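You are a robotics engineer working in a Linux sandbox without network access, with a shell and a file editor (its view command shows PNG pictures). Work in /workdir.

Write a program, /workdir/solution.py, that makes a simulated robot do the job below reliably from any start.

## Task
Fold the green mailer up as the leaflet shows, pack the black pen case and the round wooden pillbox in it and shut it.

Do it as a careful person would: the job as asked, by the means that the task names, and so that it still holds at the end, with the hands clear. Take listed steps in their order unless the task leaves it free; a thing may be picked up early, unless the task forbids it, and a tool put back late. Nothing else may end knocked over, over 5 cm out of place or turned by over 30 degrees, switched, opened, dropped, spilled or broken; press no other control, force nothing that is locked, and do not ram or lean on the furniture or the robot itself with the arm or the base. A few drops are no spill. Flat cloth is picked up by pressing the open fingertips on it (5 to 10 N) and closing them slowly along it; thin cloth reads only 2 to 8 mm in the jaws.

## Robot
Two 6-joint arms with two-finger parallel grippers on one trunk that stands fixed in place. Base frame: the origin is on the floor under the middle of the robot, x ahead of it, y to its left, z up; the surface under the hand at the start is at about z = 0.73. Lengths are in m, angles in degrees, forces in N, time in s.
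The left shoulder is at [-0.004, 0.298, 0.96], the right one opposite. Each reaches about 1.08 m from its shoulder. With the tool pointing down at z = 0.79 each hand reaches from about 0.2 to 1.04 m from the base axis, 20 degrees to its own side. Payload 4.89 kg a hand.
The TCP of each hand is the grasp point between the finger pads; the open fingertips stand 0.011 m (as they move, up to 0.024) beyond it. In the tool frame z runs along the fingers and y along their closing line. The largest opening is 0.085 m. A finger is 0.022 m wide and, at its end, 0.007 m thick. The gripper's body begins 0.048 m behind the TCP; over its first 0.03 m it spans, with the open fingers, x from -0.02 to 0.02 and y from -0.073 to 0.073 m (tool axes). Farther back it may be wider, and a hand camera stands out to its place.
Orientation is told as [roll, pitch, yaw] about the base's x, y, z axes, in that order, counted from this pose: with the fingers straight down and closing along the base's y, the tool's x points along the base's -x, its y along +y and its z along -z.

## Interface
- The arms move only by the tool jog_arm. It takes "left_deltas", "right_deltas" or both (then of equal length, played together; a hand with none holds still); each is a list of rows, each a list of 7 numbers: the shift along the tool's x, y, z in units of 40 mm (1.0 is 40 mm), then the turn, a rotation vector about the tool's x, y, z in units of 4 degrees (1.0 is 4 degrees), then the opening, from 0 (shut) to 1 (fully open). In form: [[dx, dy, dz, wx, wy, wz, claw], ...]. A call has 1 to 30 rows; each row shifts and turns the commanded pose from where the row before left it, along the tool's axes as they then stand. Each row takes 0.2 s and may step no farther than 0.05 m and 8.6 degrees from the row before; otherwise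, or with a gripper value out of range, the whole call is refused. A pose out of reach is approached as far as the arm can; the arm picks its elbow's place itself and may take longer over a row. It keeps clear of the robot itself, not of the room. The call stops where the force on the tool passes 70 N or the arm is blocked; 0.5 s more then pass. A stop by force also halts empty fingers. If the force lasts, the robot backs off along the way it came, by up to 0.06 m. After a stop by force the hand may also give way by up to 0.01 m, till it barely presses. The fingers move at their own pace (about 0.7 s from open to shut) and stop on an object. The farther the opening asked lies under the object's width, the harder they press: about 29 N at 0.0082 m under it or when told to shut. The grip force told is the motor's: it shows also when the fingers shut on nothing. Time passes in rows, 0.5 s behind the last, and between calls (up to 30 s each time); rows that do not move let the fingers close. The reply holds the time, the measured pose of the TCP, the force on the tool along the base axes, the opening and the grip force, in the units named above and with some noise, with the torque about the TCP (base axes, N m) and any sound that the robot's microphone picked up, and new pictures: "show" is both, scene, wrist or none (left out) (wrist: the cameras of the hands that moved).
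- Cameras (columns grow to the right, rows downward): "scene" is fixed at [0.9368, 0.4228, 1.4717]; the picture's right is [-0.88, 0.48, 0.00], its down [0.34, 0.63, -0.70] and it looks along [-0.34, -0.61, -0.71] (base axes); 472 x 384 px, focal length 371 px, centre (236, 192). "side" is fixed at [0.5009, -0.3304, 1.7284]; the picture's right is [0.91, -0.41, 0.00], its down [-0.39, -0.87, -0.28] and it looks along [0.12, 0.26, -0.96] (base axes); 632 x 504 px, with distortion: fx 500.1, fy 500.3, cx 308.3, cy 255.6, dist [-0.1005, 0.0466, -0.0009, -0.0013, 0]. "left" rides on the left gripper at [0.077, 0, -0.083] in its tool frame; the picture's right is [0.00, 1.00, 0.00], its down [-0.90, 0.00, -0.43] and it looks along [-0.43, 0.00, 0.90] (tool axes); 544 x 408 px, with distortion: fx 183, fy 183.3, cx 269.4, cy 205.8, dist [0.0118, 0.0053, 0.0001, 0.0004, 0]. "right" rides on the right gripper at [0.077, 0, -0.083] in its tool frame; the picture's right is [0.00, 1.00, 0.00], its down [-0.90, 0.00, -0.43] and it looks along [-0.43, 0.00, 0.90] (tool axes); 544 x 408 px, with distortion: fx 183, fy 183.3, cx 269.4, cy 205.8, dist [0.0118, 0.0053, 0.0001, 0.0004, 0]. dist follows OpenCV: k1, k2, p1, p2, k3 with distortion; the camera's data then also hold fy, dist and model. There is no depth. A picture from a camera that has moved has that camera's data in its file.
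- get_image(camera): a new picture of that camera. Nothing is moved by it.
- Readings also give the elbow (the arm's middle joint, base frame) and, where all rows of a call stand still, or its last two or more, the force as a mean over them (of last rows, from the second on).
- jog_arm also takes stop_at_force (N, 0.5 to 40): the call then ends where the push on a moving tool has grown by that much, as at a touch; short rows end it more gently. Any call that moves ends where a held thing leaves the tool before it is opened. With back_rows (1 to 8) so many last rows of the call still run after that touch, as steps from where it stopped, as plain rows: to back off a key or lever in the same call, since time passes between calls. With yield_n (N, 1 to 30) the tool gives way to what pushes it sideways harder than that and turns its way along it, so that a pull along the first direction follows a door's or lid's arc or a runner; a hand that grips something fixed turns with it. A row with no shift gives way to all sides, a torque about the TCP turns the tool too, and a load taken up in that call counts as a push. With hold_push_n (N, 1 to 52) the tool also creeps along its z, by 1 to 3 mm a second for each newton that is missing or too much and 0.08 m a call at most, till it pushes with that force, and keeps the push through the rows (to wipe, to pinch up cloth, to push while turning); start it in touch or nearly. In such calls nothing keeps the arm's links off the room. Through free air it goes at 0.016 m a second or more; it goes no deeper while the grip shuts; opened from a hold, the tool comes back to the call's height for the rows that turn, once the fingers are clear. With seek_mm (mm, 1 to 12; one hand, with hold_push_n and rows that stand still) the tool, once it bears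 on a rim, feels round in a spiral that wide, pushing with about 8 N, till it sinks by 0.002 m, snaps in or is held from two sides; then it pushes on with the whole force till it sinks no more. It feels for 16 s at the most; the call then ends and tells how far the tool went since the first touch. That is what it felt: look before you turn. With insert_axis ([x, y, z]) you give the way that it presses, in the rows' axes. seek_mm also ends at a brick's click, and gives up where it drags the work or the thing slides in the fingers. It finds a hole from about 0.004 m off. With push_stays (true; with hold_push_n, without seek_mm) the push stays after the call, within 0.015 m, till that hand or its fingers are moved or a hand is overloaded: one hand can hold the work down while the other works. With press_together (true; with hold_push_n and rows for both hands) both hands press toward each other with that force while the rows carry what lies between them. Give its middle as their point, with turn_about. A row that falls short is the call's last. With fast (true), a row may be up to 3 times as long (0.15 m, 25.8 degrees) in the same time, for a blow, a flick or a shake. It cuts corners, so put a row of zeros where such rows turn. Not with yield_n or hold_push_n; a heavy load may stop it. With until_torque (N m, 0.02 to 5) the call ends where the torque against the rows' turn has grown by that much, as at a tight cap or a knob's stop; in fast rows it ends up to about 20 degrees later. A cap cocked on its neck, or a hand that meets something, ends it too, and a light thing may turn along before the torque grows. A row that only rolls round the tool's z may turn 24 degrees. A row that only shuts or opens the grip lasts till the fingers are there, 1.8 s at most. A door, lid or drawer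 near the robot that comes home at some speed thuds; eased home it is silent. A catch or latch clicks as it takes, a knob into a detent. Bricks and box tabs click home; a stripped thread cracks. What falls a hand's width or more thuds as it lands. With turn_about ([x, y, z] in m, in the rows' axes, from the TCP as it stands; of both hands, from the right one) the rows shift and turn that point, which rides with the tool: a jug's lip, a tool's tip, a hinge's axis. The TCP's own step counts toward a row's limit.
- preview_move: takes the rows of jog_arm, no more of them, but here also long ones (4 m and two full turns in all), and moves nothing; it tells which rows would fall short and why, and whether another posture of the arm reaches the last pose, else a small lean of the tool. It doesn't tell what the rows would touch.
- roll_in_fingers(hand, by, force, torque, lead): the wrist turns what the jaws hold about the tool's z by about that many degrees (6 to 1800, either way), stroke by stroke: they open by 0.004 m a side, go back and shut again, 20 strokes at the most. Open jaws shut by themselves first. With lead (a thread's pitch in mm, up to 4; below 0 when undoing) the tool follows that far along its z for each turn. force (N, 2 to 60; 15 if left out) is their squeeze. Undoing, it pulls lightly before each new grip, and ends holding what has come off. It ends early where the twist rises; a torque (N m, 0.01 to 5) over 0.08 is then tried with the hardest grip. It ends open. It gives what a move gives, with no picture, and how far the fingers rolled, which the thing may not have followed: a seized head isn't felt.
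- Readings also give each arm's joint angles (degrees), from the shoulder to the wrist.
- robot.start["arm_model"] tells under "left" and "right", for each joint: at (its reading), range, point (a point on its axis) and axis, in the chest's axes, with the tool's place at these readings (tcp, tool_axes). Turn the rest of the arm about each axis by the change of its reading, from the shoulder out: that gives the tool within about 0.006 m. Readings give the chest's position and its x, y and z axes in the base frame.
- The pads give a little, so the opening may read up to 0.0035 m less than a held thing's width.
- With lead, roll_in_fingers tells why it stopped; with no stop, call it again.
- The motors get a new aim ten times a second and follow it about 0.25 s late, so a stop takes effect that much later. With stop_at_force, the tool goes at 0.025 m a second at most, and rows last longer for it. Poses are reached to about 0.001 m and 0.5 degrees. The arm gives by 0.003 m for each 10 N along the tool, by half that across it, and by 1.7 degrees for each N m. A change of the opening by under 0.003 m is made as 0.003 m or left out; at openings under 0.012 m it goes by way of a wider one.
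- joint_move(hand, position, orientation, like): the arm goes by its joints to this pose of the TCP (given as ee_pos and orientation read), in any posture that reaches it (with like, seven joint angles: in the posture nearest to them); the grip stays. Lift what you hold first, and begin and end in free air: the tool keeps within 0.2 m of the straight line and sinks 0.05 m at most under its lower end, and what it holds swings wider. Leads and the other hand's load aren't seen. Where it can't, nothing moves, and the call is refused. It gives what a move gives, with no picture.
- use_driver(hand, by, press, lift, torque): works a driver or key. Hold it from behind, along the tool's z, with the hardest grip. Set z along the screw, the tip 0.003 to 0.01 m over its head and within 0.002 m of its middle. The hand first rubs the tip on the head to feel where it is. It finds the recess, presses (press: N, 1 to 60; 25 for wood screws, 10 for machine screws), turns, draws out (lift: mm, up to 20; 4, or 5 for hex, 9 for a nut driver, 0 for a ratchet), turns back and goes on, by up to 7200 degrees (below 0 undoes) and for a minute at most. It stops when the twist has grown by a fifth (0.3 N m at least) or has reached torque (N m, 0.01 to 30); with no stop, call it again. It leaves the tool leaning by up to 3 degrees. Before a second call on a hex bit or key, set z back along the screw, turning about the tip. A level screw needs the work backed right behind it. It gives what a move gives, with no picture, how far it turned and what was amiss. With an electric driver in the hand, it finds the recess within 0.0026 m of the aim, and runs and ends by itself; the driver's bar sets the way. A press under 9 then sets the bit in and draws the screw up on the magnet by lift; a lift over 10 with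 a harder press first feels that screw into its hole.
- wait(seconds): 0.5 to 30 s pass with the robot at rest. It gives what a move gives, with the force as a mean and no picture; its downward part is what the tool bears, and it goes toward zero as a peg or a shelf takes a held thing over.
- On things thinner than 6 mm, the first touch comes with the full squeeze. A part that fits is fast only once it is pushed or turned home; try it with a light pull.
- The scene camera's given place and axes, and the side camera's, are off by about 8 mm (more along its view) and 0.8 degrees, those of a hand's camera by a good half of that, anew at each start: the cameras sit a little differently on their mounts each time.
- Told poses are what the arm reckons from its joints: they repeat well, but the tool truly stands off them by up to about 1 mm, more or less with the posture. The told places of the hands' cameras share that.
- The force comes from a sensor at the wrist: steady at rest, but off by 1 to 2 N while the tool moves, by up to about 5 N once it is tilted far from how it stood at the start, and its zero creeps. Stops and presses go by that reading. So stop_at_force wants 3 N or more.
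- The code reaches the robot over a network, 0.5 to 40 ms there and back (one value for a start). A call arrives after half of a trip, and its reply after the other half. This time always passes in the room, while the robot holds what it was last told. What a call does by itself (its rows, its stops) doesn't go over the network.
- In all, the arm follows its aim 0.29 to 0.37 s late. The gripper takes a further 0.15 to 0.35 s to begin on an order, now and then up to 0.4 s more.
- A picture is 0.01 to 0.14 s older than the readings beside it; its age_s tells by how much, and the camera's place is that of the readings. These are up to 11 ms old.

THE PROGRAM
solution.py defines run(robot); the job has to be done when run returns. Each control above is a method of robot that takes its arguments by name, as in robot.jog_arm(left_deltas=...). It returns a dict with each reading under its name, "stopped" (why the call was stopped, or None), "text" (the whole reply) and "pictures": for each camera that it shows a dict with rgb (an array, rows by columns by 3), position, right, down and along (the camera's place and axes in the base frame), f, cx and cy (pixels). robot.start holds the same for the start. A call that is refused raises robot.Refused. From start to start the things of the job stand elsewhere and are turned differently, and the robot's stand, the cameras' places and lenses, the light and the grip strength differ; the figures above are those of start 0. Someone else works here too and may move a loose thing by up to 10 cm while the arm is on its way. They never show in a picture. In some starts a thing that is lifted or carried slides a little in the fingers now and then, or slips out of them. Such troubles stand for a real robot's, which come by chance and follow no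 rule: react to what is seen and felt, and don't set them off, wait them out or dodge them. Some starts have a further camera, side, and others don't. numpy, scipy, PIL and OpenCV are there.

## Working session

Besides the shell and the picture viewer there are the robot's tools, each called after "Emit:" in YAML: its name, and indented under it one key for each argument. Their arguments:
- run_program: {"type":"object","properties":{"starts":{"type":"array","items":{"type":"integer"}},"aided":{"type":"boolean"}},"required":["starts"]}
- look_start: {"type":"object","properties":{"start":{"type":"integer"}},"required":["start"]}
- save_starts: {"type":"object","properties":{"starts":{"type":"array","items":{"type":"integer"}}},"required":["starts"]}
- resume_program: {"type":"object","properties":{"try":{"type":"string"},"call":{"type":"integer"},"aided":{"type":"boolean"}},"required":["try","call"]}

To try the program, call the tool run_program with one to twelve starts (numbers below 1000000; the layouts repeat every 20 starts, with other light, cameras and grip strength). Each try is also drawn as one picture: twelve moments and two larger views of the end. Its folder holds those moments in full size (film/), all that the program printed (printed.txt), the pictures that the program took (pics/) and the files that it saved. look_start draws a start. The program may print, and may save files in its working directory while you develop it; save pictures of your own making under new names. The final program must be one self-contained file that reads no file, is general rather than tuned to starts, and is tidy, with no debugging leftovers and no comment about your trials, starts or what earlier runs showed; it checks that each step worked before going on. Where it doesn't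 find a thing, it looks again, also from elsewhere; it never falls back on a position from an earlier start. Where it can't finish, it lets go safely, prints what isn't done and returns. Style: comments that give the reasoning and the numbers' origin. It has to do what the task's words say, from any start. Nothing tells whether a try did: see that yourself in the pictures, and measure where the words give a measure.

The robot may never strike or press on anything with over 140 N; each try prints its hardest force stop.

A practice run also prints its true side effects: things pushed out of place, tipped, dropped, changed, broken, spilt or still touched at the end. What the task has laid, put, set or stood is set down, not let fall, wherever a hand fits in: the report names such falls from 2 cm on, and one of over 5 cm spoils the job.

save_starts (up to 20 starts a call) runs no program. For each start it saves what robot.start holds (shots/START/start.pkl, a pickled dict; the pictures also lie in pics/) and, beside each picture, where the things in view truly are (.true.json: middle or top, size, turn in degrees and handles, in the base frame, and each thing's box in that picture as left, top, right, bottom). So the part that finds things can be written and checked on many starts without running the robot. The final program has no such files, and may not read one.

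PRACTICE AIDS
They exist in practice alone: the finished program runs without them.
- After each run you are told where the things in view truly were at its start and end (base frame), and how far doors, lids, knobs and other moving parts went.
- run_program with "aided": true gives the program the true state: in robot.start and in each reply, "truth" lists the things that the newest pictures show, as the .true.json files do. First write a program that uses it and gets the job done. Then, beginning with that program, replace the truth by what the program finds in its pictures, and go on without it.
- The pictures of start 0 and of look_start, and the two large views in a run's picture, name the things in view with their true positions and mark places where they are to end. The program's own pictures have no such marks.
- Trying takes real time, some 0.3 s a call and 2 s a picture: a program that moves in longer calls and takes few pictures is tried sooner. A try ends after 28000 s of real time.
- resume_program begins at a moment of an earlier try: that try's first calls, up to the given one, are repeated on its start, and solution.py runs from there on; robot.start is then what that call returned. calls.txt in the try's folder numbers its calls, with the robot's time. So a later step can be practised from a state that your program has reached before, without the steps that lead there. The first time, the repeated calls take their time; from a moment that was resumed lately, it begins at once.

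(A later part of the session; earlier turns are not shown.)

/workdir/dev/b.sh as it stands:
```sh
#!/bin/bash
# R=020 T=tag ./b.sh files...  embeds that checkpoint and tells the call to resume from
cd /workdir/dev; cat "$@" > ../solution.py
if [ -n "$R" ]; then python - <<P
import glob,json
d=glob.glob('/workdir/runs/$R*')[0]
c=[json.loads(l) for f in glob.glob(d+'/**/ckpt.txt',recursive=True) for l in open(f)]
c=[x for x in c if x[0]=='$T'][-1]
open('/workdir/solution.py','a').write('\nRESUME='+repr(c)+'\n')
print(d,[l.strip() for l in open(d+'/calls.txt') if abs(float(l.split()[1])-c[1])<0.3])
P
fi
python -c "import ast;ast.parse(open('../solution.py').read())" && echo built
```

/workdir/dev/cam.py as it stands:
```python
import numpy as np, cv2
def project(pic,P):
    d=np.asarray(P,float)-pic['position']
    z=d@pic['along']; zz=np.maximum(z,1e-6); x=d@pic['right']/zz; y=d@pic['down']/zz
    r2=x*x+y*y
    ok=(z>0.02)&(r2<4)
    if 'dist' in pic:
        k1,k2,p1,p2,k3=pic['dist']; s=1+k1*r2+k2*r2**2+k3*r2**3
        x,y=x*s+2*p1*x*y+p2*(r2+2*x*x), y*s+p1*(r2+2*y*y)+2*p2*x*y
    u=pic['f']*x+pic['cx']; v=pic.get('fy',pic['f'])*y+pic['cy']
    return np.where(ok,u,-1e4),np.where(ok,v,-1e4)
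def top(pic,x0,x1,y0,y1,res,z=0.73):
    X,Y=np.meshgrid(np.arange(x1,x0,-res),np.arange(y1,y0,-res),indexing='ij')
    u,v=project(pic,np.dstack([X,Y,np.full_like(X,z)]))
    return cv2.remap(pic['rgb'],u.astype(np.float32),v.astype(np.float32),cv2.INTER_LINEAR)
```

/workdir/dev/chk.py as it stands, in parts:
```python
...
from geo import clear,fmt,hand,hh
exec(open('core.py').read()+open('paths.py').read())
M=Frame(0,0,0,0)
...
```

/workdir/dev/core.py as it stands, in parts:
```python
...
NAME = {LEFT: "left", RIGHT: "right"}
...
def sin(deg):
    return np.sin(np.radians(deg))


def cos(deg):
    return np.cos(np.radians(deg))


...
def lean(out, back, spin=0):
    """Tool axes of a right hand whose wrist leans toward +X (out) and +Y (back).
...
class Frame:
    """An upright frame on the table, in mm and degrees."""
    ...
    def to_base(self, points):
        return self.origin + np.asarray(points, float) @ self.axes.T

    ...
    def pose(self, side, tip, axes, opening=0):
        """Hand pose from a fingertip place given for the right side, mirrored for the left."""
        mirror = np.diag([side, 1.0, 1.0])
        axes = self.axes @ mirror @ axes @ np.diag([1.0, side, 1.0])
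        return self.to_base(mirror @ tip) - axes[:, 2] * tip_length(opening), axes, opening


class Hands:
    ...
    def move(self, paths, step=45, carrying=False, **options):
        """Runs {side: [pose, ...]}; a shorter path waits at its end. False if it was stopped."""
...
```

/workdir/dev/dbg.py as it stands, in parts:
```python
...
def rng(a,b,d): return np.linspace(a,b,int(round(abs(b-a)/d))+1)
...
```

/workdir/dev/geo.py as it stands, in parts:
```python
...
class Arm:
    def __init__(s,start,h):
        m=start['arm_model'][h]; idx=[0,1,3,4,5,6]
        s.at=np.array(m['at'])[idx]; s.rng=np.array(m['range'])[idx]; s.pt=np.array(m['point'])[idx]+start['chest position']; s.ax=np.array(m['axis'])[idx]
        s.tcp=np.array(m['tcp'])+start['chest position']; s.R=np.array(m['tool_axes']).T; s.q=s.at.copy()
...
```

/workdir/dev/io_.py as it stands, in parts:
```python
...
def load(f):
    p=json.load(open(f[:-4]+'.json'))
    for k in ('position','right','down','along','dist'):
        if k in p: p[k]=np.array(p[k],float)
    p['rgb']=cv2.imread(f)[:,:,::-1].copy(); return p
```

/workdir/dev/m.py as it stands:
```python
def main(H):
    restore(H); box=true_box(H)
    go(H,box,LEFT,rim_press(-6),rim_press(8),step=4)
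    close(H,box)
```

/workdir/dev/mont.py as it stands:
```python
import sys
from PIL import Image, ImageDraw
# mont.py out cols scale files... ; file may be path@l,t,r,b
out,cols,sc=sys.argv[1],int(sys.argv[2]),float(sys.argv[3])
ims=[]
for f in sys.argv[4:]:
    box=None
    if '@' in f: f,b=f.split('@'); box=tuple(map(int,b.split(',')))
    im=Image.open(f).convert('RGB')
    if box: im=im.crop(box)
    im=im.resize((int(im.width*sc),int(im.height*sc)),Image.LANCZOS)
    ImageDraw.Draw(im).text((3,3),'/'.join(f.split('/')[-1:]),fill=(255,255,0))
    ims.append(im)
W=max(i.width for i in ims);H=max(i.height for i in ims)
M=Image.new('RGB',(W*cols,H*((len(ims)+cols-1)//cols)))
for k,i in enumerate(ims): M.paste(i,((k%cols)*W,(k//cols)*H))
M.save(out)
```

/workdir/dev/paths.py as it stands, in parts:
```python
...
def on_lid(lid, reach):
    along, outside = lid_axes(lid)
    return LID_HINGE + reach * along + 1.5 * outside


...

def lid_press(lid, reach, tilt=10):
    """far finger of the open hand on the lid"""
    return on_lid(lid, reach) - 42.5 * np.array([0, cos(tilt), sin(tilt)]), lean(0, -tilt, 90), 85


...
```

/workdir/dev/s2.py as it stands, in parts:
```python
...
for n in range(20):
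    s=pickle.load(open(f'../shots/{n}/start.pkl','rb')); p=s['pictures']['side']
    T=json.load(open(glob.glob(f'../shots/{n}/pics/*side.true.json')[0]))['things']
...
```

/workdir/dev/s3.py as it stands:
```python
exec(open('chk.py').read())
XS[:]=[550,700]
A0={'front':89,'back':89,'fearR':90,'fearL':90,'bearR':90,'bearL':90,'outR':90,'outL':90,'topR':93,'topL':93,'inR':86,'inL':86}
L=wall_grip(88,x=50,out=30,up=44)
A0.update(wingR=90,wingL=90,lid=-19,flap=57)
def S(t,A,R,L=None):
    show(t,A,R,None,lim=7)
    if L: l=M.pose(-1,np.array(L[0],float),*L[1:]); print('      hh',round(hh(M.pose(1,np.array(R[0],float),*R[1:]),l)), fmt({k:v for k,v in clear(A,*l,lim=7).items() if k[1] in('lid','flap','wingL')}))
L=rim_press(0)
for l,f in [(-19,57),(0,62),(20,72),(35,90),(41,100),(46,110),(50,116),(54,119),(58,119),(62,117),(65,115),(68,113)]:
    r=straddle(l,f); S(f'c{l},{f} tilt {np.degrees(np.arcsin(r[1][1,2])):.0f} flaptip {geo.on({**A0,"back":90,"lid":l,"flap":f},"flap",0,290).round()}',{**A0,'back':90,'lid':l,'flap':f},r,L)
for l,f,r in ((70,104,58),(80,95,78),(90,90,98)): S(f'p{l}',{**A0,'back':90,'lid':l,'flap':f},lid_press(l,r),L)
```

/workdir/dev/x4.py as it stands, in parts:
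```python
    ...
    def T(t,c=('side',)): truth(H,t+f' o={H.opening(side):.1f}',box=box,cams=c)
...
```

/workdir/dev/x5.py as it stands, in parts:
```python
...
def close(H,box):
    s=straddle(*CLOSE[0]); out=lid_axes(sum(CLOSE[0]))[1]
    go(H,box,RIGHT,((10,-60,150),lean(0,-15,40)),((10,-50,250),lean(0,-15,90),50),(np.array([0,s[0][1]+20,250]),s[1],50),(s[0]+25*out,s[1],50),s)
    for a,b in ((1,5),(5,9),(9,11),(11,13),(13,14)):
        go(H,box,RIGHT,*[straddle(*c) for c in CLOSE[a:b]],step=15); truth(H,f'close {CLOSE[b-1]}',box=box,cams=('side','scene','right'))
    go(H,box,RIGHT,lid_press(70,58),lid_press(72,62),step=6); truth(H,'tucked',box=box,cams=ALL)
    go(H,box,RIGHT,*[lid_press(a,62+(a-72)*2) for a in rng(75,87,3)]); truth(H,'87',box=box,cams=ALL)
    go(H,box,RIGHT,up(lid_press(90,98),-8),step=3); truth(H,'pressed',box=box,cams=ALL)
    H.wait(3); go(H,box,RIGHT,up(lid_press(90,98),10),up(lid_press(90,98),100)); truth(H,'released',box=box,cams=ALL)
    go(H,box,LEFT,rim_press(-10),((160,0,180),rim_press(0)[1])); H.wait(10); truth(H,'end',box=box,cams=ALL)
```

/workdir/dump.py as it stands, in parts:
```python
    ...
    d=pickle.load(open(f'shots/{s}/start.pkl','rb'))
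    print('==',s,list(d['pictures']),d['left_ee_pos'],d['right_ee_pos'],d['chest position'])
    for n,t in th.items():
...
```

View /workdir/a.png

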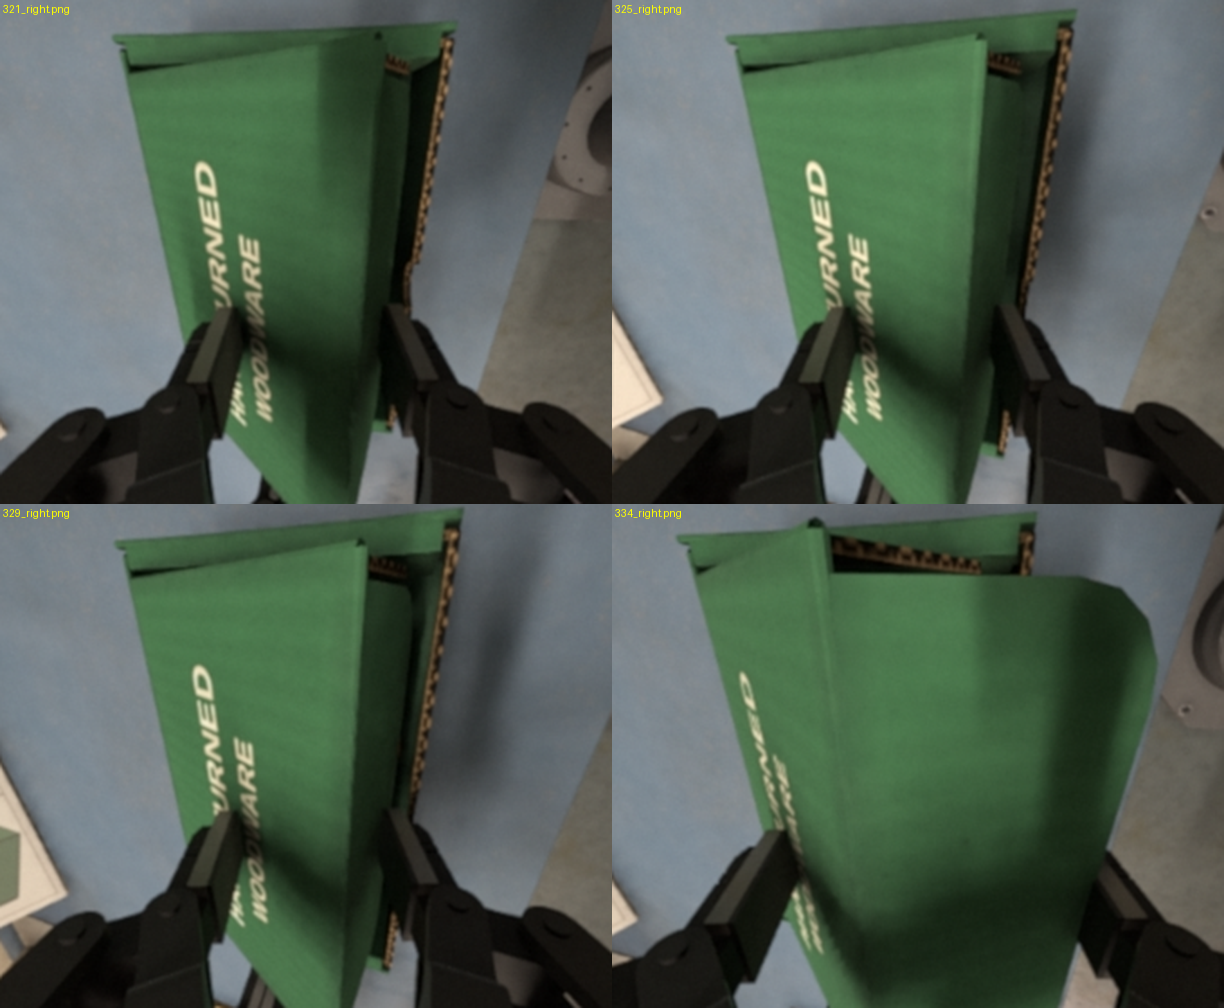

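```bash
cd /workdir/dev; python - <<'E'
s=open('paths.py').read()
s=s.replace('''def lid_press(lid, reach, tilt=10):
    """far finger of the open hand on the lid"""
    return on_lid(lid, reach) - 42.5 * np.array([0, cos(tilt), sin(tilt)]), lean(0, -tilt, 90), 85''','''def lid_press(lid, reach, tilt=10):
    """far finger of the open hand on the lid"""
    return on_lid(lid, reach) - 25 * np.array([0, cos(tilt), sin(tilt)]), lean(0, -tilt, 90), 50''')
open('paths.py','w').write(s)
s=open('x5.py').read()
s=s.replace("lid_press(70,58),lid_press(72,62),step=6","lid_press(69,62,20),lid_press(72,70,17),lid_press(75,78,13),step=6").replace("lid_press(a,62+(a-72)*2) for a in rng(75,87,3)","lid_press(a,78+(a-75)*1.3) for a in rng(78,87,3)").replace("((1,5),(5,9),(9,11),(11,13),(13,14))","((1,14),)")
open('x5.py','w').write(s)
s=open('s3.py').read()
s=s[:s.index('for l,f in [')]+'''
for l,f,r,t in ((69,104,62,20),(72,102,70,17),(75,100,78,13),(80,95,85,10),(90,90,98,10)): S(f'p{l}',{**A0,'back':90,'lid':l,'flap':f},lid_press(l,r,t),L)
'''
open('s3.py','w').write(s)
E
python s3.py; R=030 T=packed ./b.sh core.py paths.py dbg.py x4.py x5.py m.py
```

```text
p69 tip=[  0. -24.  82.] tip1/flap:-1 tip-1/lid:-0 tip1/front:4 []
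      hh 42 tip-1/wingL:7 tip1/wingL:7
p72 tip=[  0. -34.  82.] tip-1/lid:-0 tip1/flap:5 []
      hh 44 tip-1/wingL:7 tip1/wingL:7
p75 tip=[  0. -43.  83.] tip-1/lid:-0 []
      hh 45 tip-1/wingL:7 tip1/wingL:7
p80 tip=[  0. -52.  78.] tip-1/lid:-0 []
      hh 47 tip-1/wingL:7 tip1/wingL:7
p90 tip=[  0. -66.  64.] tip-1/lid:-0 []
      hh 59 
/workdir/runs/030_start17 ['262 337.9 s jog_arm', '263 337.9 s get_image', '264 338.0 s get_image', '265 338.0 s get_image', '266 338.0 s get_image']
built
```

Emit:
resume_program:
  try: "runs/030_start17"
  call: 262
  aided: true

```text
start 17: the program ran to its end; ended at 371 s after 35 calls; force stops 0; side effects: none; picture: runs/033_start17/film.png
truly, at the start (base frame, m): green mailer middle [0.522, -0.023, 0.731], turned -88.0 degrees; black pen case middle [0.785, -0.282, 0.739], turned 151.0 degrees; green mailer inside top [0.526, -0.023, 0.733], turned -88.0 degrees; round wooden pillbox middle [0.658, -0.239, 0.74], turned 148.0 degrees; green mailer left outer wall middle [0.519, 0.103, 0.731], turned to -0.0 degrees (shut 90.0, open 0.0); green mailer left back ear middle [0.606, 0.095, 0.731], turned to 0.0 degrees (shut 90.0, open 0.0); green mailer left wall top middle [0.518, 0.139, 0.731], turned to 0.0 degrees (shut 90.0, open 0.0); green mailer back wall middle [0.611, -0.02, 0.731], turned to -0.0 degrees (shut 90.0, open 0.0); green mailer left inner wall middle [0.517, 0.174, 0.731], turned to 0.0 degrees (shut 90.0, open 0.0); green mailer left front ear middle [0.431, 0.09, 0.731], turned to -0.0 degrees (shut 90.0, open 0.0); green mailer left lid wing middle [0.696, 0.088, 0.731], turned to 0.0 degrees (shut 90.0, open 0.0); green mailer front wall middle [0.433, -0.025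, 0.731], turned to -0.0 degrees (shut 90.0, open 0.0); green mailer lid middle [0.698, -0.018, 0.731], turned to -0.0 degrees (shut 90.0, open 0.0); green mailer right back ear middle [0.613, -0.135, 0.731], turned to 0.0 degrees (shut 90.0, open 0.0); green mailer right outer wall middle [0.525, -0.149, 0.731], turned to -0.0 degrees (shut 90.0, open 0.0); green mailer right inner wall middle [0.527, -0.22, 0.731], turned to 0.0 degrees (shut 90.0, open 0.0)
truly, at the end (base frame, m): green mailer lid middle [0.578, 0.031, 0.794], turned to 91.3 degrees (shut 90.0, open 0.0); green mailer front wall middle [0.52, 0.03, 0.764], turned to 89.2 degrees (shut 90.0, open 0.0); green mailer tuck flap middle [0.523, 0.03, 0.763], turned to 88.3 degrees (shut 90.0, open 0.0); green mailer left wall top middle [0.576, 0.121, 0.796], turned to 92.9 degrees (shut 90.0, open 0.0); green mailer right wall top middle [0.579, -0.059, 0.796], turned to 92.9 degrees (shut 90.0, open 0.0); green mailer left lid wing middle [0.577, 0.114, 0.77], turned to 89.1 degrees (shut 90.0, open 0.0); green mailer right lid wing middle [0.58, -0.051, 0.77], turned to 89.6 degrees (shut 90.0, open 0.0); green mailer left outer wall middle [0.576, 0.125, 0.764], turned to 89.6 degrees (shut 90.0, open 0.0); green mailer left inner wall middle [0.576, 0.118, 0.764], turned to 86.5 degrees (shut 90.0, open 0.0); green mailer right inner wall middle [0.579, -0.055, 0.764], turned to 86.4 degrees (shut 90.0, open 0.0); green mailer right outer wall middle [0.579, -0.062, 0.764], turned to 89.6 degrees (shut 90.0, open 0.0); green mailer back wall middle [0.633, 0.032, 0.764], turned to 91.1 degrees (shut 90.0, open 0.0); knurled brass nut middle [0.59, 0.395, 0.745], turned -90.0 degrees; steel bush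 middle [0.645, 0.395, 0.744], turned -90.0 degrees; black spacer middle [0.7, 0.395, 0.747], turned -90.0 degrees; small peg board middle [0.645, 0.42, 0.737], turned -90.0 degrees
truly, parts that move: green mailer left outer wall turns from 90 (shut) to 0 (open) degrees: -0 at the start, -0 to 89.9 on the way, 89.6 at the end; green mailer left back ear turns from 90 (shut) to 0 (open) degrees: 0 at the start, 0 to 0 on the way, 0 at the end; green mailer left wall top turns from 90 (shut) to 0 (open) degrees: 0 at the start, 0 to 92.9 on the way, 92.9 at the end; green mailer back wall turns from 90 (shut) to 0 (open) degrees: -0 at the start, -0 to 91.2 on the way, 91.1 at the end; green mailer left inner wall turns from 90 (shut) to 0 (open) degrees: 0 at the start, 0 to 86.5 on the way, 86.5 at the end; green mailer left front ear turns from 90 (shut) to 0 (open) degrees: -0 at the start, -0 to 89.6 on the way, 89.6 at the end; green mailer left lid wing turns from 90 (shut) to 0 (open) degrees: 0 at the start, 0 to 89.1 on the way, 89.1 at the end; green mailer front wall turns from 90 (shut) to 0 (open) degrees: -0 at the start, -0 to 89.4 on the way, 89.2 at the end
[] t=338 ([0.577, 0.031, 0.731], -89.0, 0) B=90 F=89 flap=54 inL=86 inR=86 lid=-19 outL=90 outR=90 topL=93 topR=93 wingL=89 wingR=90 FL [-0.1  1.3 -0.4] FR [0.3 0.1 0.2]
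[close (65, 115)] t=349 ([0.578, 0.031, 0.731], -89.0, 0) B=91 F=89 feL=90 feR=90 flap=112 inL=86 inR=86 lid=62 outL=90 outR=90 topL=93 topR=93 wingL=89 wingR=90 FL [-1.  -2.5 13.7] FR [-0.9 -2.1  2.4]
[tucked] t=351 ([0.577, 0.031, 0.731], -89.0, 0) B=91 F=89 feL=90 feR=90 flap=102 inL=86 inR=86 lid=72 outL=90 outR=90 topL=93 topR=93 wingL=89 wingR=90 FL [-0.7 -2.6 13.5] FR [-0.4  0.7  2.4]
[87] t=352 ([0.577, 0.031, 0.731], -89.0, 0) B=91 F=89 feL=90 feR=90 flap=94 inL=86 inR=86 lid=85 outL=90 outR=90 topL=93 topR=93 wingL=89 wingR=90 FL [-0.8 -2.5 13.5] FR [-1.   0.9  2.7]
[pressed] t=354 ([0.577, 0.031, 0.731], -89.0, 0) B=91 F=89 feR=90 flap=88 inL=86 inR=86 lid=91 outL=90 outR=90 topL=93 topR=93 wingL=89 wingR=90 FL [-1.  -2.4 13.4] FR [0.6 1.8 7.7]
[released] t=359 None B=91 F=89 feR=90 flap=88 inL=86 inR=86 lid=91 outL=90 outR=90 topL=93 topR=93 wingL=89 wingR=90 FL [-1.2 -2.4 13.5] FR [-0.4 -0.1 -0.6]
[end] t=371 None B=91 F=89 flap=88 inL=86 inR=86 lid=91 outL=90 outR=90 topL=93 topR=93 wingL=89 wingR=90 FL [-0.5 -0.4 -0.7] FR [-0.4 -1.  -0.1]
```

```bash
cd /workdir; ls runs/033_start17/pics/*.png | tail -4 | xargs python dev/mont.py a.png 2 1.0
```

```text
(no output)
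```

View /workdir/a.png

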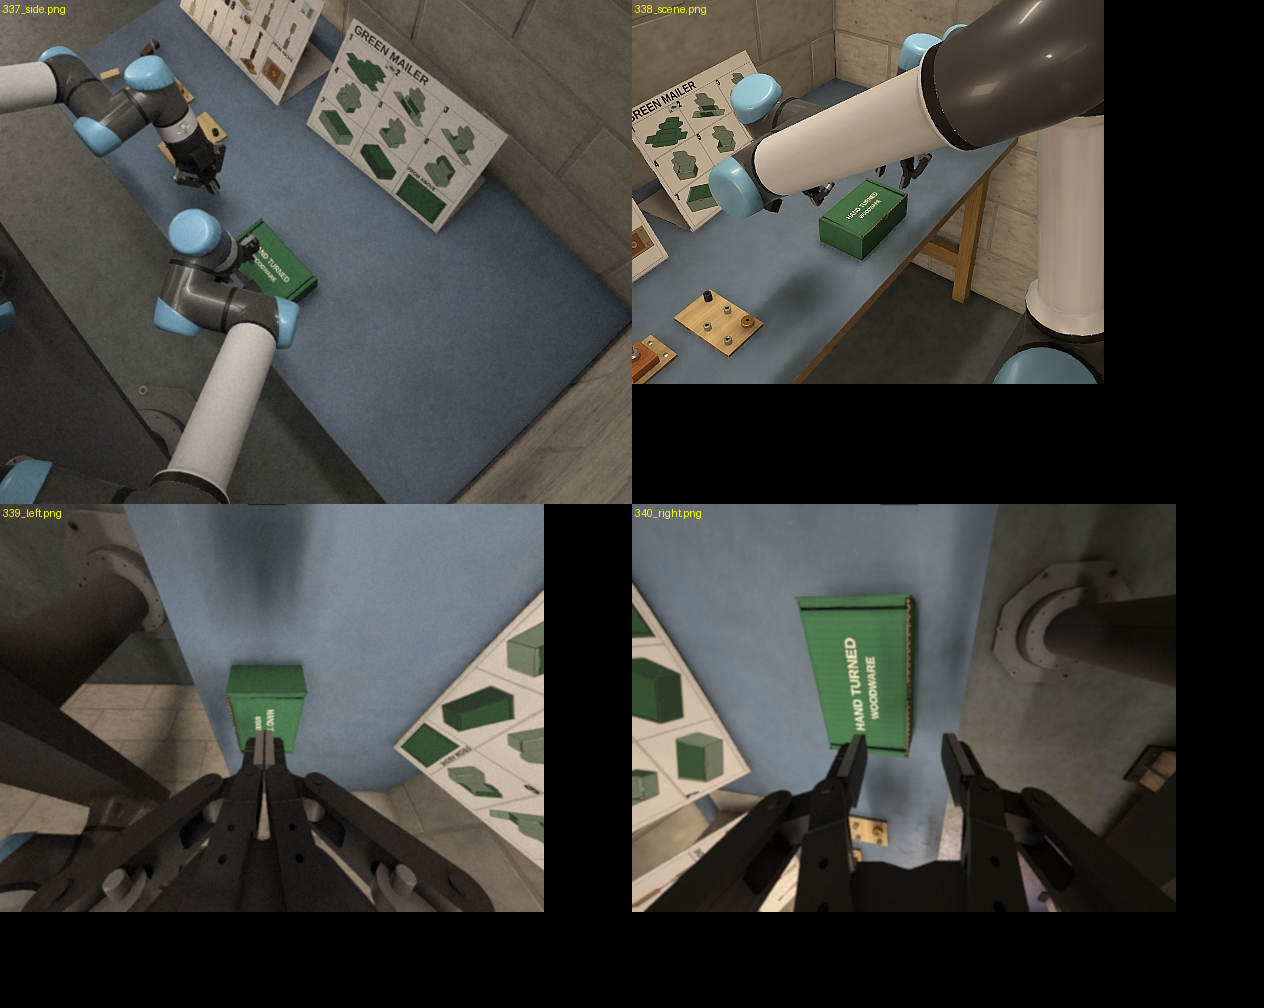

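```bash
cd /workdir/dev; cat > v0.py <<'E'
import pickle,json,glob,numpy as np,cv2
from cam import *
ims=[]
for s in range(20):
    st=pickle.load(open(f'../shots/{s}/start.pkl','rb')); T={}
    for f in glob.glob(f'../shots/{s}/pics/*.true.json'):
        d=json.load(open(f)); d=d if isinstance(d,list) else d['things']
        for t in d: T[t['name']]=t
    m,p,q=T['green mailer'],T.get('black pen case'),T.get('round wooden pillbox')
    print(s,list(st['pictures'])[-1],m['centre'],m['yaw'],m['size'][:2],'pen',p['centre'][:2],p['yaw'],p['size'],'pill',q['centre'][:2],q['size'][1:],'L',np.round(st['left_ee_pos'],2),'R',np.round(st['right_ee_pos'],2),np.round(st['chest position'],2),np.round(st['pictures']['scene']['position'],2))
    im=top(st['pictures']['side'],0.25,1.2,-0.7,0.7,0.0036); im=np.ascontiguousarray(im[:,:,::-1]); cv2.putText(im,str(s),(5,20),0,0.7,(0,255,255),2); ims.append(im)
cv2.imwrite('../a.png',np.vstack([np.hstack(ims[i:i+4]) for i in range(0,20,4)]))
E
python v0.py
```

```text
0 side [0.566, -0.071, 0.731] -107.0 [0.186, 0.113] pen [0.668, -0.344] -121.0 [0.135, 0.036, 0.019] pill [0.546, -0.381] [0.051, 0.02] L [0.56 0.01 1.04] R [ 0.46 -0.41  1.07] [ 0.   -0.    0.96] [0.94 0.42 1.47]
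1 side [0.697, -0.063, 0.731] 176.0 [0.186, 0.113] pen [0.505, -0.467] -96.0 [0.135, 0.036, 0.019] pill [0.667, -0.46] [0.051, 0.02] L [0.64 0.1  1.03] R [ 0.6  -0.44  1.06] [0.   0.   0.96] [0.85 0.46 1.43]
2 side [0.699, -0.071, 0.731] -31.0 [0.186, 0.113] pen [0.695, -0.374] -97.0 [0.135, 0.036, 0.019] pill [0.594, -0.267] [0.051, 0.02] L [0.67 0.08 0.98] R [ 0.44 -0.35  1.  ] [ 0.   -0.    0.96] [1.05 0.44 1.44]
3 side [0.682, 0.003, 0.731] -78.0 [0.186, 0.113] pen [0.892, -0.365] 115.0 [0.135, 0.036, 0.019] pill [0.627, -0.365] [0.051, 0.02] L [0.56 0.06 1.07] R [ 0.55 -0.31  1.06] [-0.   -0.    0.96] [0.27 0.88 1.52]
4 side [0.569, -0.199, 0.731] -63.0 [0.186, 0.113] pen [0.813, -0.378] 23.0 [0.135, 0.036, 0.019] pill [0.555, -0.476] [0.051, 0.02] L [ 0.56 -0.07  1.06] R [ 0.42 -0.43  1.02] [0.   0.   0.96] [0.08 0.94 2.02]
5 side [0.612, -0.078, 0.731] -101.0 [0.186, 0.113] pen [0.65, -0.495] -54.0 [0.135, 0.036, 0.019] pill [0.71, -0.34] [0.051, 0.02] L [0.56 0.05 1.06] R [ 0.62 -0.45  1.03] [ 0.   -0.    0.96] [0.55 0.39 1.5 ]
6 side [0.54, -0.033, 0.731] -73.0 [0.186, 0.113] pen [0.713, -0.317] 153.0 [0.135, 0.036, 0.019] pill [0.552, -0.315] [0.051, 0.02] L [0.55 0.11 0.98] R [ 0.58 -0.41  1.03] [ 0.   -0.    0.96] [ 0.23 -0.48  1.56]
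7 side [0.674, -0.064, 0.731] -65.0 [0.186, 0.113] pen [0.768, -0.421] 27.0 [0.135, 0.036, 0.019] pill [0.585, -0.366] [0.051, 0.02] L [0.56 0.06 1.05] R [ 0.64 -0.43  0.96] [-0.    0.    0.96] [0.54 0.48 1.5 ]
8 side [0.634, 0.042, 0.731] -90.0 [0.186, 0.113] pen [0.559, -0.399] -18.0 [0.135, 0.036, 0.019] pill [0.591, -0.289] [0.051, 0.02] L [0.54 0.15 0.99] R [ 0.54 -0.37  1.06] [-0.    0.    0.96] [0.71 0.48 1.6 ]
9 side [0.7, -0.048, 0.731] -90.0 [0.186, 0.113] pen [0.842, -0.389] -108.0 [0.135, 0.036, 0.019] pill [0.737, -0.339] [0.051, 0.02] L [0.59 0.16 1.  ] R [ 0.59 -0.42  1.01] [-0.    0.    0.96] [0.89 0.34 1.6 ]
10 side [0.726, -0.144, 0.731] 59.0 [0.186, 0.113] pen [0.769, -0.45] -36.0 [0.135, 0.036, 0.019] pill [0.594, -0.505] [0.051, 0.02] L [0.56 0.05 1.04] R [ 0.59 -0.52  0.99] [ 0.   -0.    0.96] [0.98 0.29 1.47]
11 side [0.597, -0.074, 0.731] -65.0 [0.186, 0.113] pen [0.827, -0.278] 99.0 [0.135, 0.036, 0.019] pill [0.58, -0.359] [0.051, 0.02] L [0.56 0.08 1.04] R [ 0.58 -0.44  0.99] [-0.   -0.    0.96] [0.71 0.46 1.47]
12 side [0.686, 0.01, 0.731] -73.0 [0.186, 0.113] pen [0.626, -0.337] 101.0 [0.135, 0.036, 0.019] pill [0.77, -0.306] [0.051, 0.02] L [0.58 0.13 1.04] R [ 0.52 -0.39  0.98] [ 0.   -0.    0.96] [0.43 0.87 1.6 ]
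13 side [0.545, -0.043, 0.731] -90.0 [0.186, 0.113] pen [0.693, -0.341] -120.0 [0.135, 0.036, 0.019] pill [0.553, -0.364] [0.051, 0.02] L [0.65 0.04 0.98] R [ 0.43 -0.36  0.98] [-0.    0.    0.96] [0.26 0.52 1.34]
14 side [0.694, -0.112, 0.731] -3.0 [0.186, 0.113] pen [0.644, -0.308] 159.0 [0.135, 0.036, 0.019] pill [0.567, -0.422] [0.051, 0.02] L [0.56 0.03 1.07] R [ 0.54 -0.39  1.01] [ 0.   -0.    0.96] [0.48 0.5  1.47]
15 side [0.665, 0.049, 0.731] -148.0 [0.186, 0.113] pen [0.755, -0.333] -87.0 [0.135, 0.036, 0.019] pill [0.639, -0.383] [0.051, 0.02] L [0.55 0.12 0.97] R [ 0.44 -0.34  0.98] [-0.   -0.    0.96] [0.27 0.9  2.1 ]
16 side [0.61, -0.019, 0.731] -99.0 [0.186, 0.113] pen [0.714, -0.312] -116.0 [0.135, 0.036, 0.019] pill [0.512, -0.319] [0.051, 0.02] L [0.62 0.1  1.03] R [ 0.56 -0.33  1.02] [0.   0.   0.96] [0.34 0.6  1.4 ]
17 side [0.522, -0.023, 0.731] -88.0 [0.186, 0.113] pen [0.785, -0.282] 151.0 [0.135, 0.036, 0.019] pill [0.658, -0.239] [0.051, 0.02] L [0.56 0.06 1.02] R [ 0.43 -0.36  1.06] [-0.    0.    0.96] [0.04 0.81 1.54]
18 side [0.74, 0.266, 0.731] 84.0 [0.186, 0.113] pen [0.912, -0.005] 162.0 [0.135, 0.036, 0.019] pill [0.97, 0.078] [0.051, 0.02] L [0.53 0.33 1.06] R [ 0.55 -0.12  1.05] [ 0.   -0.    0.96] [0.07 0.57 1.36]
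19 side [0.457, 0.058, 0.731] -53.0 [0.186, 0.113] pen [0.642, -0.31] 152.0 [0.135, 0.036, 0.019] pill [0.524, -0.277] [0.051, 0.02] L [0.66 0.18 1.  ] R [ 0.68 -0.39  1.07] [-0.   -0.    0.96] [0.78 0.78 1.75]
```

View /workdir/a.png

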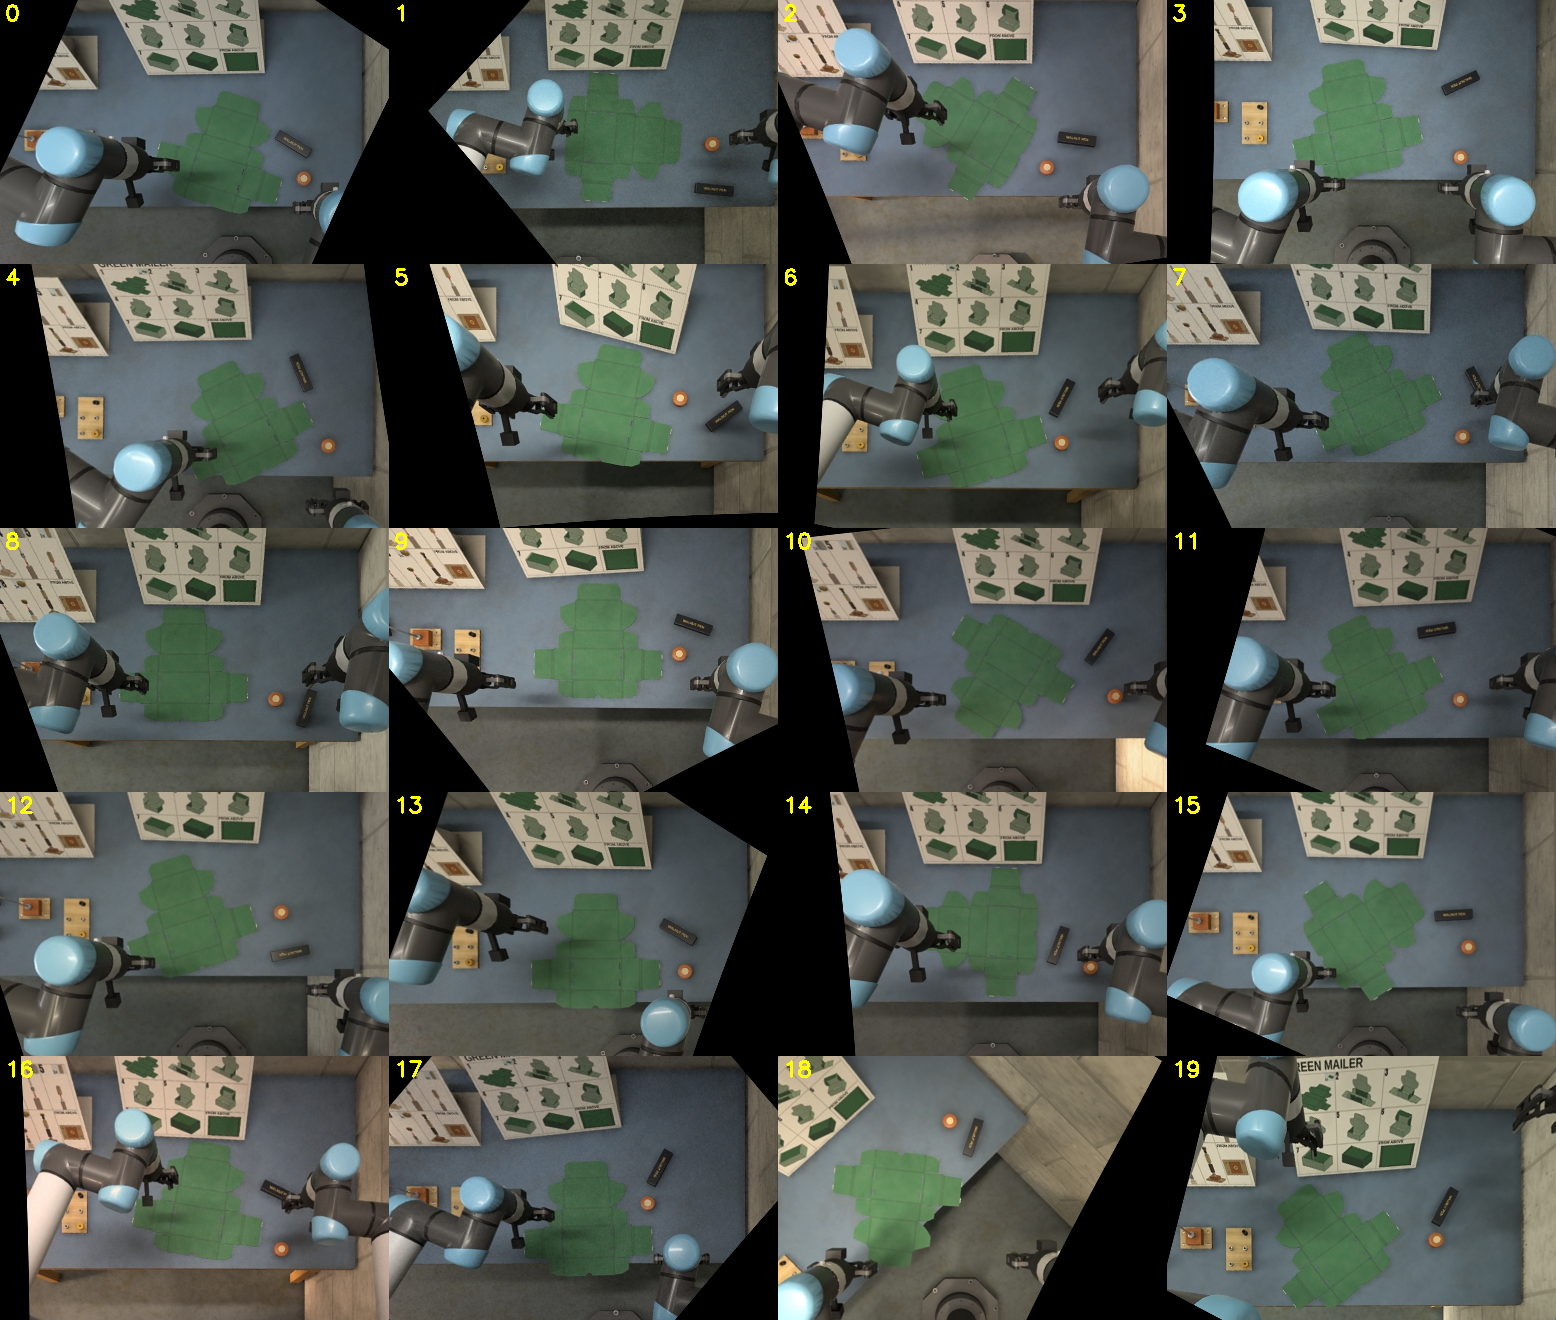

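```bash
cd /workdir/dev; cat > m.py <<'E'
import pickle
def main(H):
    T=H.robot.start['truth']; T=T['things'] if isinstance(T,dict) else T
    b=[t for t in T if t['name']=='green mailer'][0]; box=Frame(b['centre'][0]*1000,b['centre'][1]*1000,730,b['yaw'])
    C=box.to_base((0,50,0)); F=Frame(C[0],C[1],730,-90)
    out=[H.robot.start['pictures']]; tr={t['name']:t for t in T}
    for x,y,spin in ((270,-50,-45),(170,-50,10),(160,-20,90)):
        H.move({s:[F.pose(s,np.array([x,y,260.]),lean(0,0,spin),0)]*3 for s in NAME},show='wrist')
        out.append(H.reply['pictures']); T=H.reply['truth']; T=T['things'] if isinstance(T,dict) else T
        tr.update({t['name']:t for t in T})
    pickle.dump((out,tr),open('survey.pkl','wb'))
E
./b.sh core.py paths.py dbg.py m.py
```

```text
built
```

Emit:
run_program:
  starts: [21,38]
  aided: true

```text
start 21: the program ran to its end; ended at 8 s after 3 calls; force stops 0; side effects: none; picture: runs/034_start21/film.png
truly, at the start (base frame, m): green mailer middle [0.697, -0.062, 0.731], turned 176.0 degrees; black pen case middle [0.505, -0.467, 0.739], turned -96.0 degrees; green mailer inside top [0.697, -0.066, 0.733], turned 176.0 degrees; round wooden pillbox middle [0.667, -0.46, 0.74], turned -74.0 degrees; green mailer right outer wall middle [0.572, -0.053, 0.731], turned to -0.0 degrees (shut 90.0, open 0.0); green mailer right wall top middle [0.536, -0.051, 0.731], turned to 0.0 degrees (shut 90.0, open 0.0); green mailer right front ear middle [0.589, 0.033, 0.731], turned to -0.0 degrees (shut 90.0, open 0.0); green mailer right inner wall middle [0.501, -0.048, 0.731], turned to 0.0 degrees (shut 90.0, open 0.0); green mailer right back ear middle [0.576, -0.141, 0.731], turned to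 0.0 degrees (shut 90.0, open 0.0); green mailer front wall middle [0.704, 0.026, 0.731], turned to 0.0 degrees (shut 90.0, open 0.0); green mailer back wall middle [0.691, -0.151, 0.731], turned to -0.0 degrees (shut 90.0, open 0.0); green mailer right lid wing middle [0.579, -0.231, 0.731], turned to 0.0 degrees (shut 90.0, open 0.0); green mailer lid middle [0.685, -0.238, 0.731], turned to -0.0 degrees (shut 90.0, open 0.0); green mailer left front ear middle [0.819, 0.017, 0.731], turned to -0.0 degrees (shut 90.0, open 0.0); green mailer left outer wall middle [0.823, -0.071, 0.731], turned to -0.0 degrees (shut 90.0, open 0.0); green mailer left back ear middle [0.806, -0.158, 0.731], turned to 0.0 degrees (shut 90.0, open 0.0)
truly, at the end (base frame, m): green mailer middle [0.697, -0.062, 0.731], turned 176.0 degrees; black pen case middle [0.505, -0.467, 0.739], turned -96.0 degrees; green mailer inside top [0.697, -0.066, 0.733], turned 176.0 degrees; round wooden pillbox middle [0.667, -0.46, 0.74], turned -74.0 degrees; green mailer front wall middle [0.704, 0.026, 0.731], turned to 0.0 degrees (shut 90.0, open 0.0); green mailer lid middle [0.685, -0.238, 0.731], turned to -0.0 degrees (shut 90.0, open 0.0); green mailer tuck flap middle [0.678, -0.322, 0.731], turned to -0.0 degrees (shut 90.0, open 0.0); green mailer right front ear middle [0.589, 0.033, 0.731], turned to -0.0 degrees (shut 90.0, open 0.0); green mailer right lid wing middle [0.579, -0.231, 0.731], turned to 0.0 degrees (shut 90.0, open 0.0); green mailer left lid wing middle [0.79, -0.246, 0.731], turned to 0.0 degrees (shut 90.0, open 0.0); green mailer back wall middle [0.691, -0.151, 0.731], turned to -0.0 degrees (shut 90.0, open 0.0); green mailer right outer wall middle [0.572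, -0.053, 0.731], turned to -0.0 degrees (shut 90.0, open 0.0); green mailer left front ear middle [0.819, 0.017, 0.731], turned to -0.0 degrees (shut 90.0, open 0.0); green mailer right back ear middle [0.576, -0.141, 0.731], turned to 0.0 degrees (shut 90.0, open 0.0); green mailer right wall top middle [0.536, -0.051, 0.731], turned to 0.0 degrees (shut 90.0, open 0.0); green mailer left back ear middle [0.806, -0.158, 0.731], turned to 0.0 degrees (shut 90.0, open 0.0)
truly, parts that move: green mailer right outer wall turns from 90 (shut) to 0 (open) degrees: -0 at the start, -0 to -0 on the way, -0 at the end; green mailer right wall top turns from 90 (shut) to 0 (open) degrees: 0 at the start, 0 to 0 on the way, 0 at the end; green mailer right front ear turns from 90 (shut) to 0 (open) degrees: -0 at the start, -0 to -0 on the way, -0 at the end; green mailer right inner wall turns from 90 (shut) to 0 (open) degrees: 0 at the start, 0 to 0 on the way, 0 at the end; green mailer right back ear turns from 90 (shut) to 0 (open) degrees: 0 at the start, 0 to 0 on the way, 0 at the end; green mailer front wall turns from 90 (shut) to 0 (open) degrees: 0 at the start, 0 to 0 on the way, 0 at the end; green mailer back wall turns from 90 (shut) to 0 (open) degrees: -0 at the start, -0 to -0 on the way, -0 at the end; green mailer right lid wing turns from 90 (shut) to 0 (open) degrees: 0 at the start, 0 to 0 on the way, 0 at the end

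start 38: the program ran to its end; ended at 8 s after 3 calls; force stops 0; side effects: none; picture: runs/034_start38/film.png
truly, at the start (base frame, m): green mailer middle [0.74, 0.266, 0.731], turned 84.0 degrees; black pen case middle [0.912, -0.005, 0.739], turned 162.0 degrees; green mailer inside top [0.736, 0.266, 0.733], turned 84.0 degrees; round wooden pillbox middle [0.97, 0.078, 0.74], turned -74.0 degrees; green mailer right lid wing middle [0.575, 0.39, 0.731], turned to 0.0 degrees (shut 90.0, open 0.0); green mailer right back ear middle [0.665, 0.389, 0.731], turned to 0.0 degrees (shut 90.0, open 0.0); green mailer lid middle [0.564, 0.284, 0.731], turned to -0.0 degrees (shut 90.0, open 0.0); green mailer right wall top middle [0.757, 0.427, 0.731], turned to 0.0 degrees (shut 90.0, open 0.0); green mailer right outer wall middle [0.753, 0.391, 0.731], turned to -0.0 degrees (shut 90.0, open 0.0); green mailer right inner wall middle [0.76, 0.462, 0.731], turned to 0.0 degrees (shut 90.0, open 0.0); green mailer back wall middle [0.651, 0.275, 0.731], turned to -0.0 degrees (shut 90.0, open 0.0); green mailer tuck flap middle [0.481, 0.293, 0.731], turned to -0.0 degrees (shut 90.0, open 0.0); green mailer left inner wall middle [0.719, 0.07, 0.731], turned to 0.0 degrees (shut 90.0, open 0.0); knurled brass nut middle [0.385, 0.59, 0.745], turned -45.0 degrees; green mailer left wall top middle [0.723, 0.105, 0.731], turned to -0.0 degrees (shut 90.0, open 0.0); steel bush middle [0.424, 0.629, 0.744], turned -45.0 degrees
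truly, at the end (base frame, m): green mailer middle [0.74, 0.266, 0.731], turned 84.0 degrees; black pen case middle [0.912, -0.005, 0.739], turned 162.0 degrees; green mailer inside top [0.736, 0.266, 0.733], turned 84.0 degrees; round wooden pillbox middle [0.97, 0.078, 0.74], turned -74.0 degrees; green mailer right back ear middle [0.665, 0.389, 0.731], turned to 0.0 degrees (shut 90.0, open 0.0); green mailer left wall top middle [0.723, 0.105, 0.731], turned to -0.0 degrees (shut 90.0, open 0.0); green mailer left back ear middle [0.641, 0.161, 0.731], turned to 0.0 degrees (shut 90.0, open 0.0); green mailer left outer wall middle [0.727, 0.141, 0.731], turned to -0.0 degrees (shut 90.0, open 0.0); green mailer left inner wall middle [0.719, 0.07, 0.731], turned to 0.0 degrees (shut 90.0, open 0.0); green mailer right wall top middle [0.757, 0.427, 0.731], turned to 0.0 degrees (shut 90.0, open 0.0); green mailer right outer wall middle [0.753, 0.391, 0.731], turned to -0.0 degrees (shut 90.0, open 0.0); green mailer right inner wall middle [0.76, 0.462, 0.731], turned to 0.0 degrees (shut 90.0, open 0.0); green mailer right lid wing middle [0.575, 0.39, 0.731], turned to 0.0 degrees (shut 90.0, open 0.0); green mailer left lid wing middle [0.553, 0.179, 0.731], turned to 0.0 degrees (shut 90.0, open 0.0); green mailer left front ear middle [0.815, 0.142, 0.731], turned to -0.0 degrees (shut 90.0, open 0.0); green mailer back wall middle [0.651, 0.275, 0.731], turned to -0.0 degrees (shut 90.0, open 0.0)
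truly, parts that move: green mailer right lid wing turns from 90 (shut) to 0 (open) degrees: 0 at the start, 0 to 0 on the way, 0 at the end; green mailer right back ear turns from 90 (shut) to 0 (open) degrees: 0 at the start, 0 to 0 on the way, 0 at the end; green mailer lid turns from 90 (shut) to 0 (open) degrees: -0 at the start, -0 to -0 on the way, -0 at the end; green mailer right wall top turns from 90 (shut) to 0 (open) degrees: 0 at the start, 0 to 0 on the way, 0 at the end; green mailer right outer wall turns from 90 (shut) to 0 (open) degrees: -0 at the start, -0 to -0 on the way, -0 at the end; green mailer right inner wall turns from 90 (shut) to 0 (open) degrees: 0 at the start, 0 to 0 on the way, 0 at the end; green mailer back wall turns from 90 (shut) to 0 (open) degrees: -0 at the start, -0 to -0 on the way, -0 at the end; green mailer tuck flap turns from 90 (shut) to 0 (open) degrees: -0 at the start, -0 to -0 on the way, -0 at the end
```

```bash
cd /workdir; ls runs/034_start21 runs/034_start21/pics | tr '\n' ' '; python dev/mont.py a.png 4 0.7 $(ls runs/034_start21/pics/*.png | tail -6) $(ls runs/034_start38/pics/*.png | tail -6)
```

```text
runs/034_start21: calls.txt film film.png pics printed.txt solution.py survey.pkl  runs/034_start21/pics: 000_left.json 000_left.png 000_right.json 000_right.png 000_scene.json 000_scene.png 000_side.json 000_side.png 001_left.json 001_left.png 001_right.json 001_right.png 002_left.json 002_left.png 002_right.json 002_right.png 003_left.json 003_left.png 003_right.json 003_right.png 
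```

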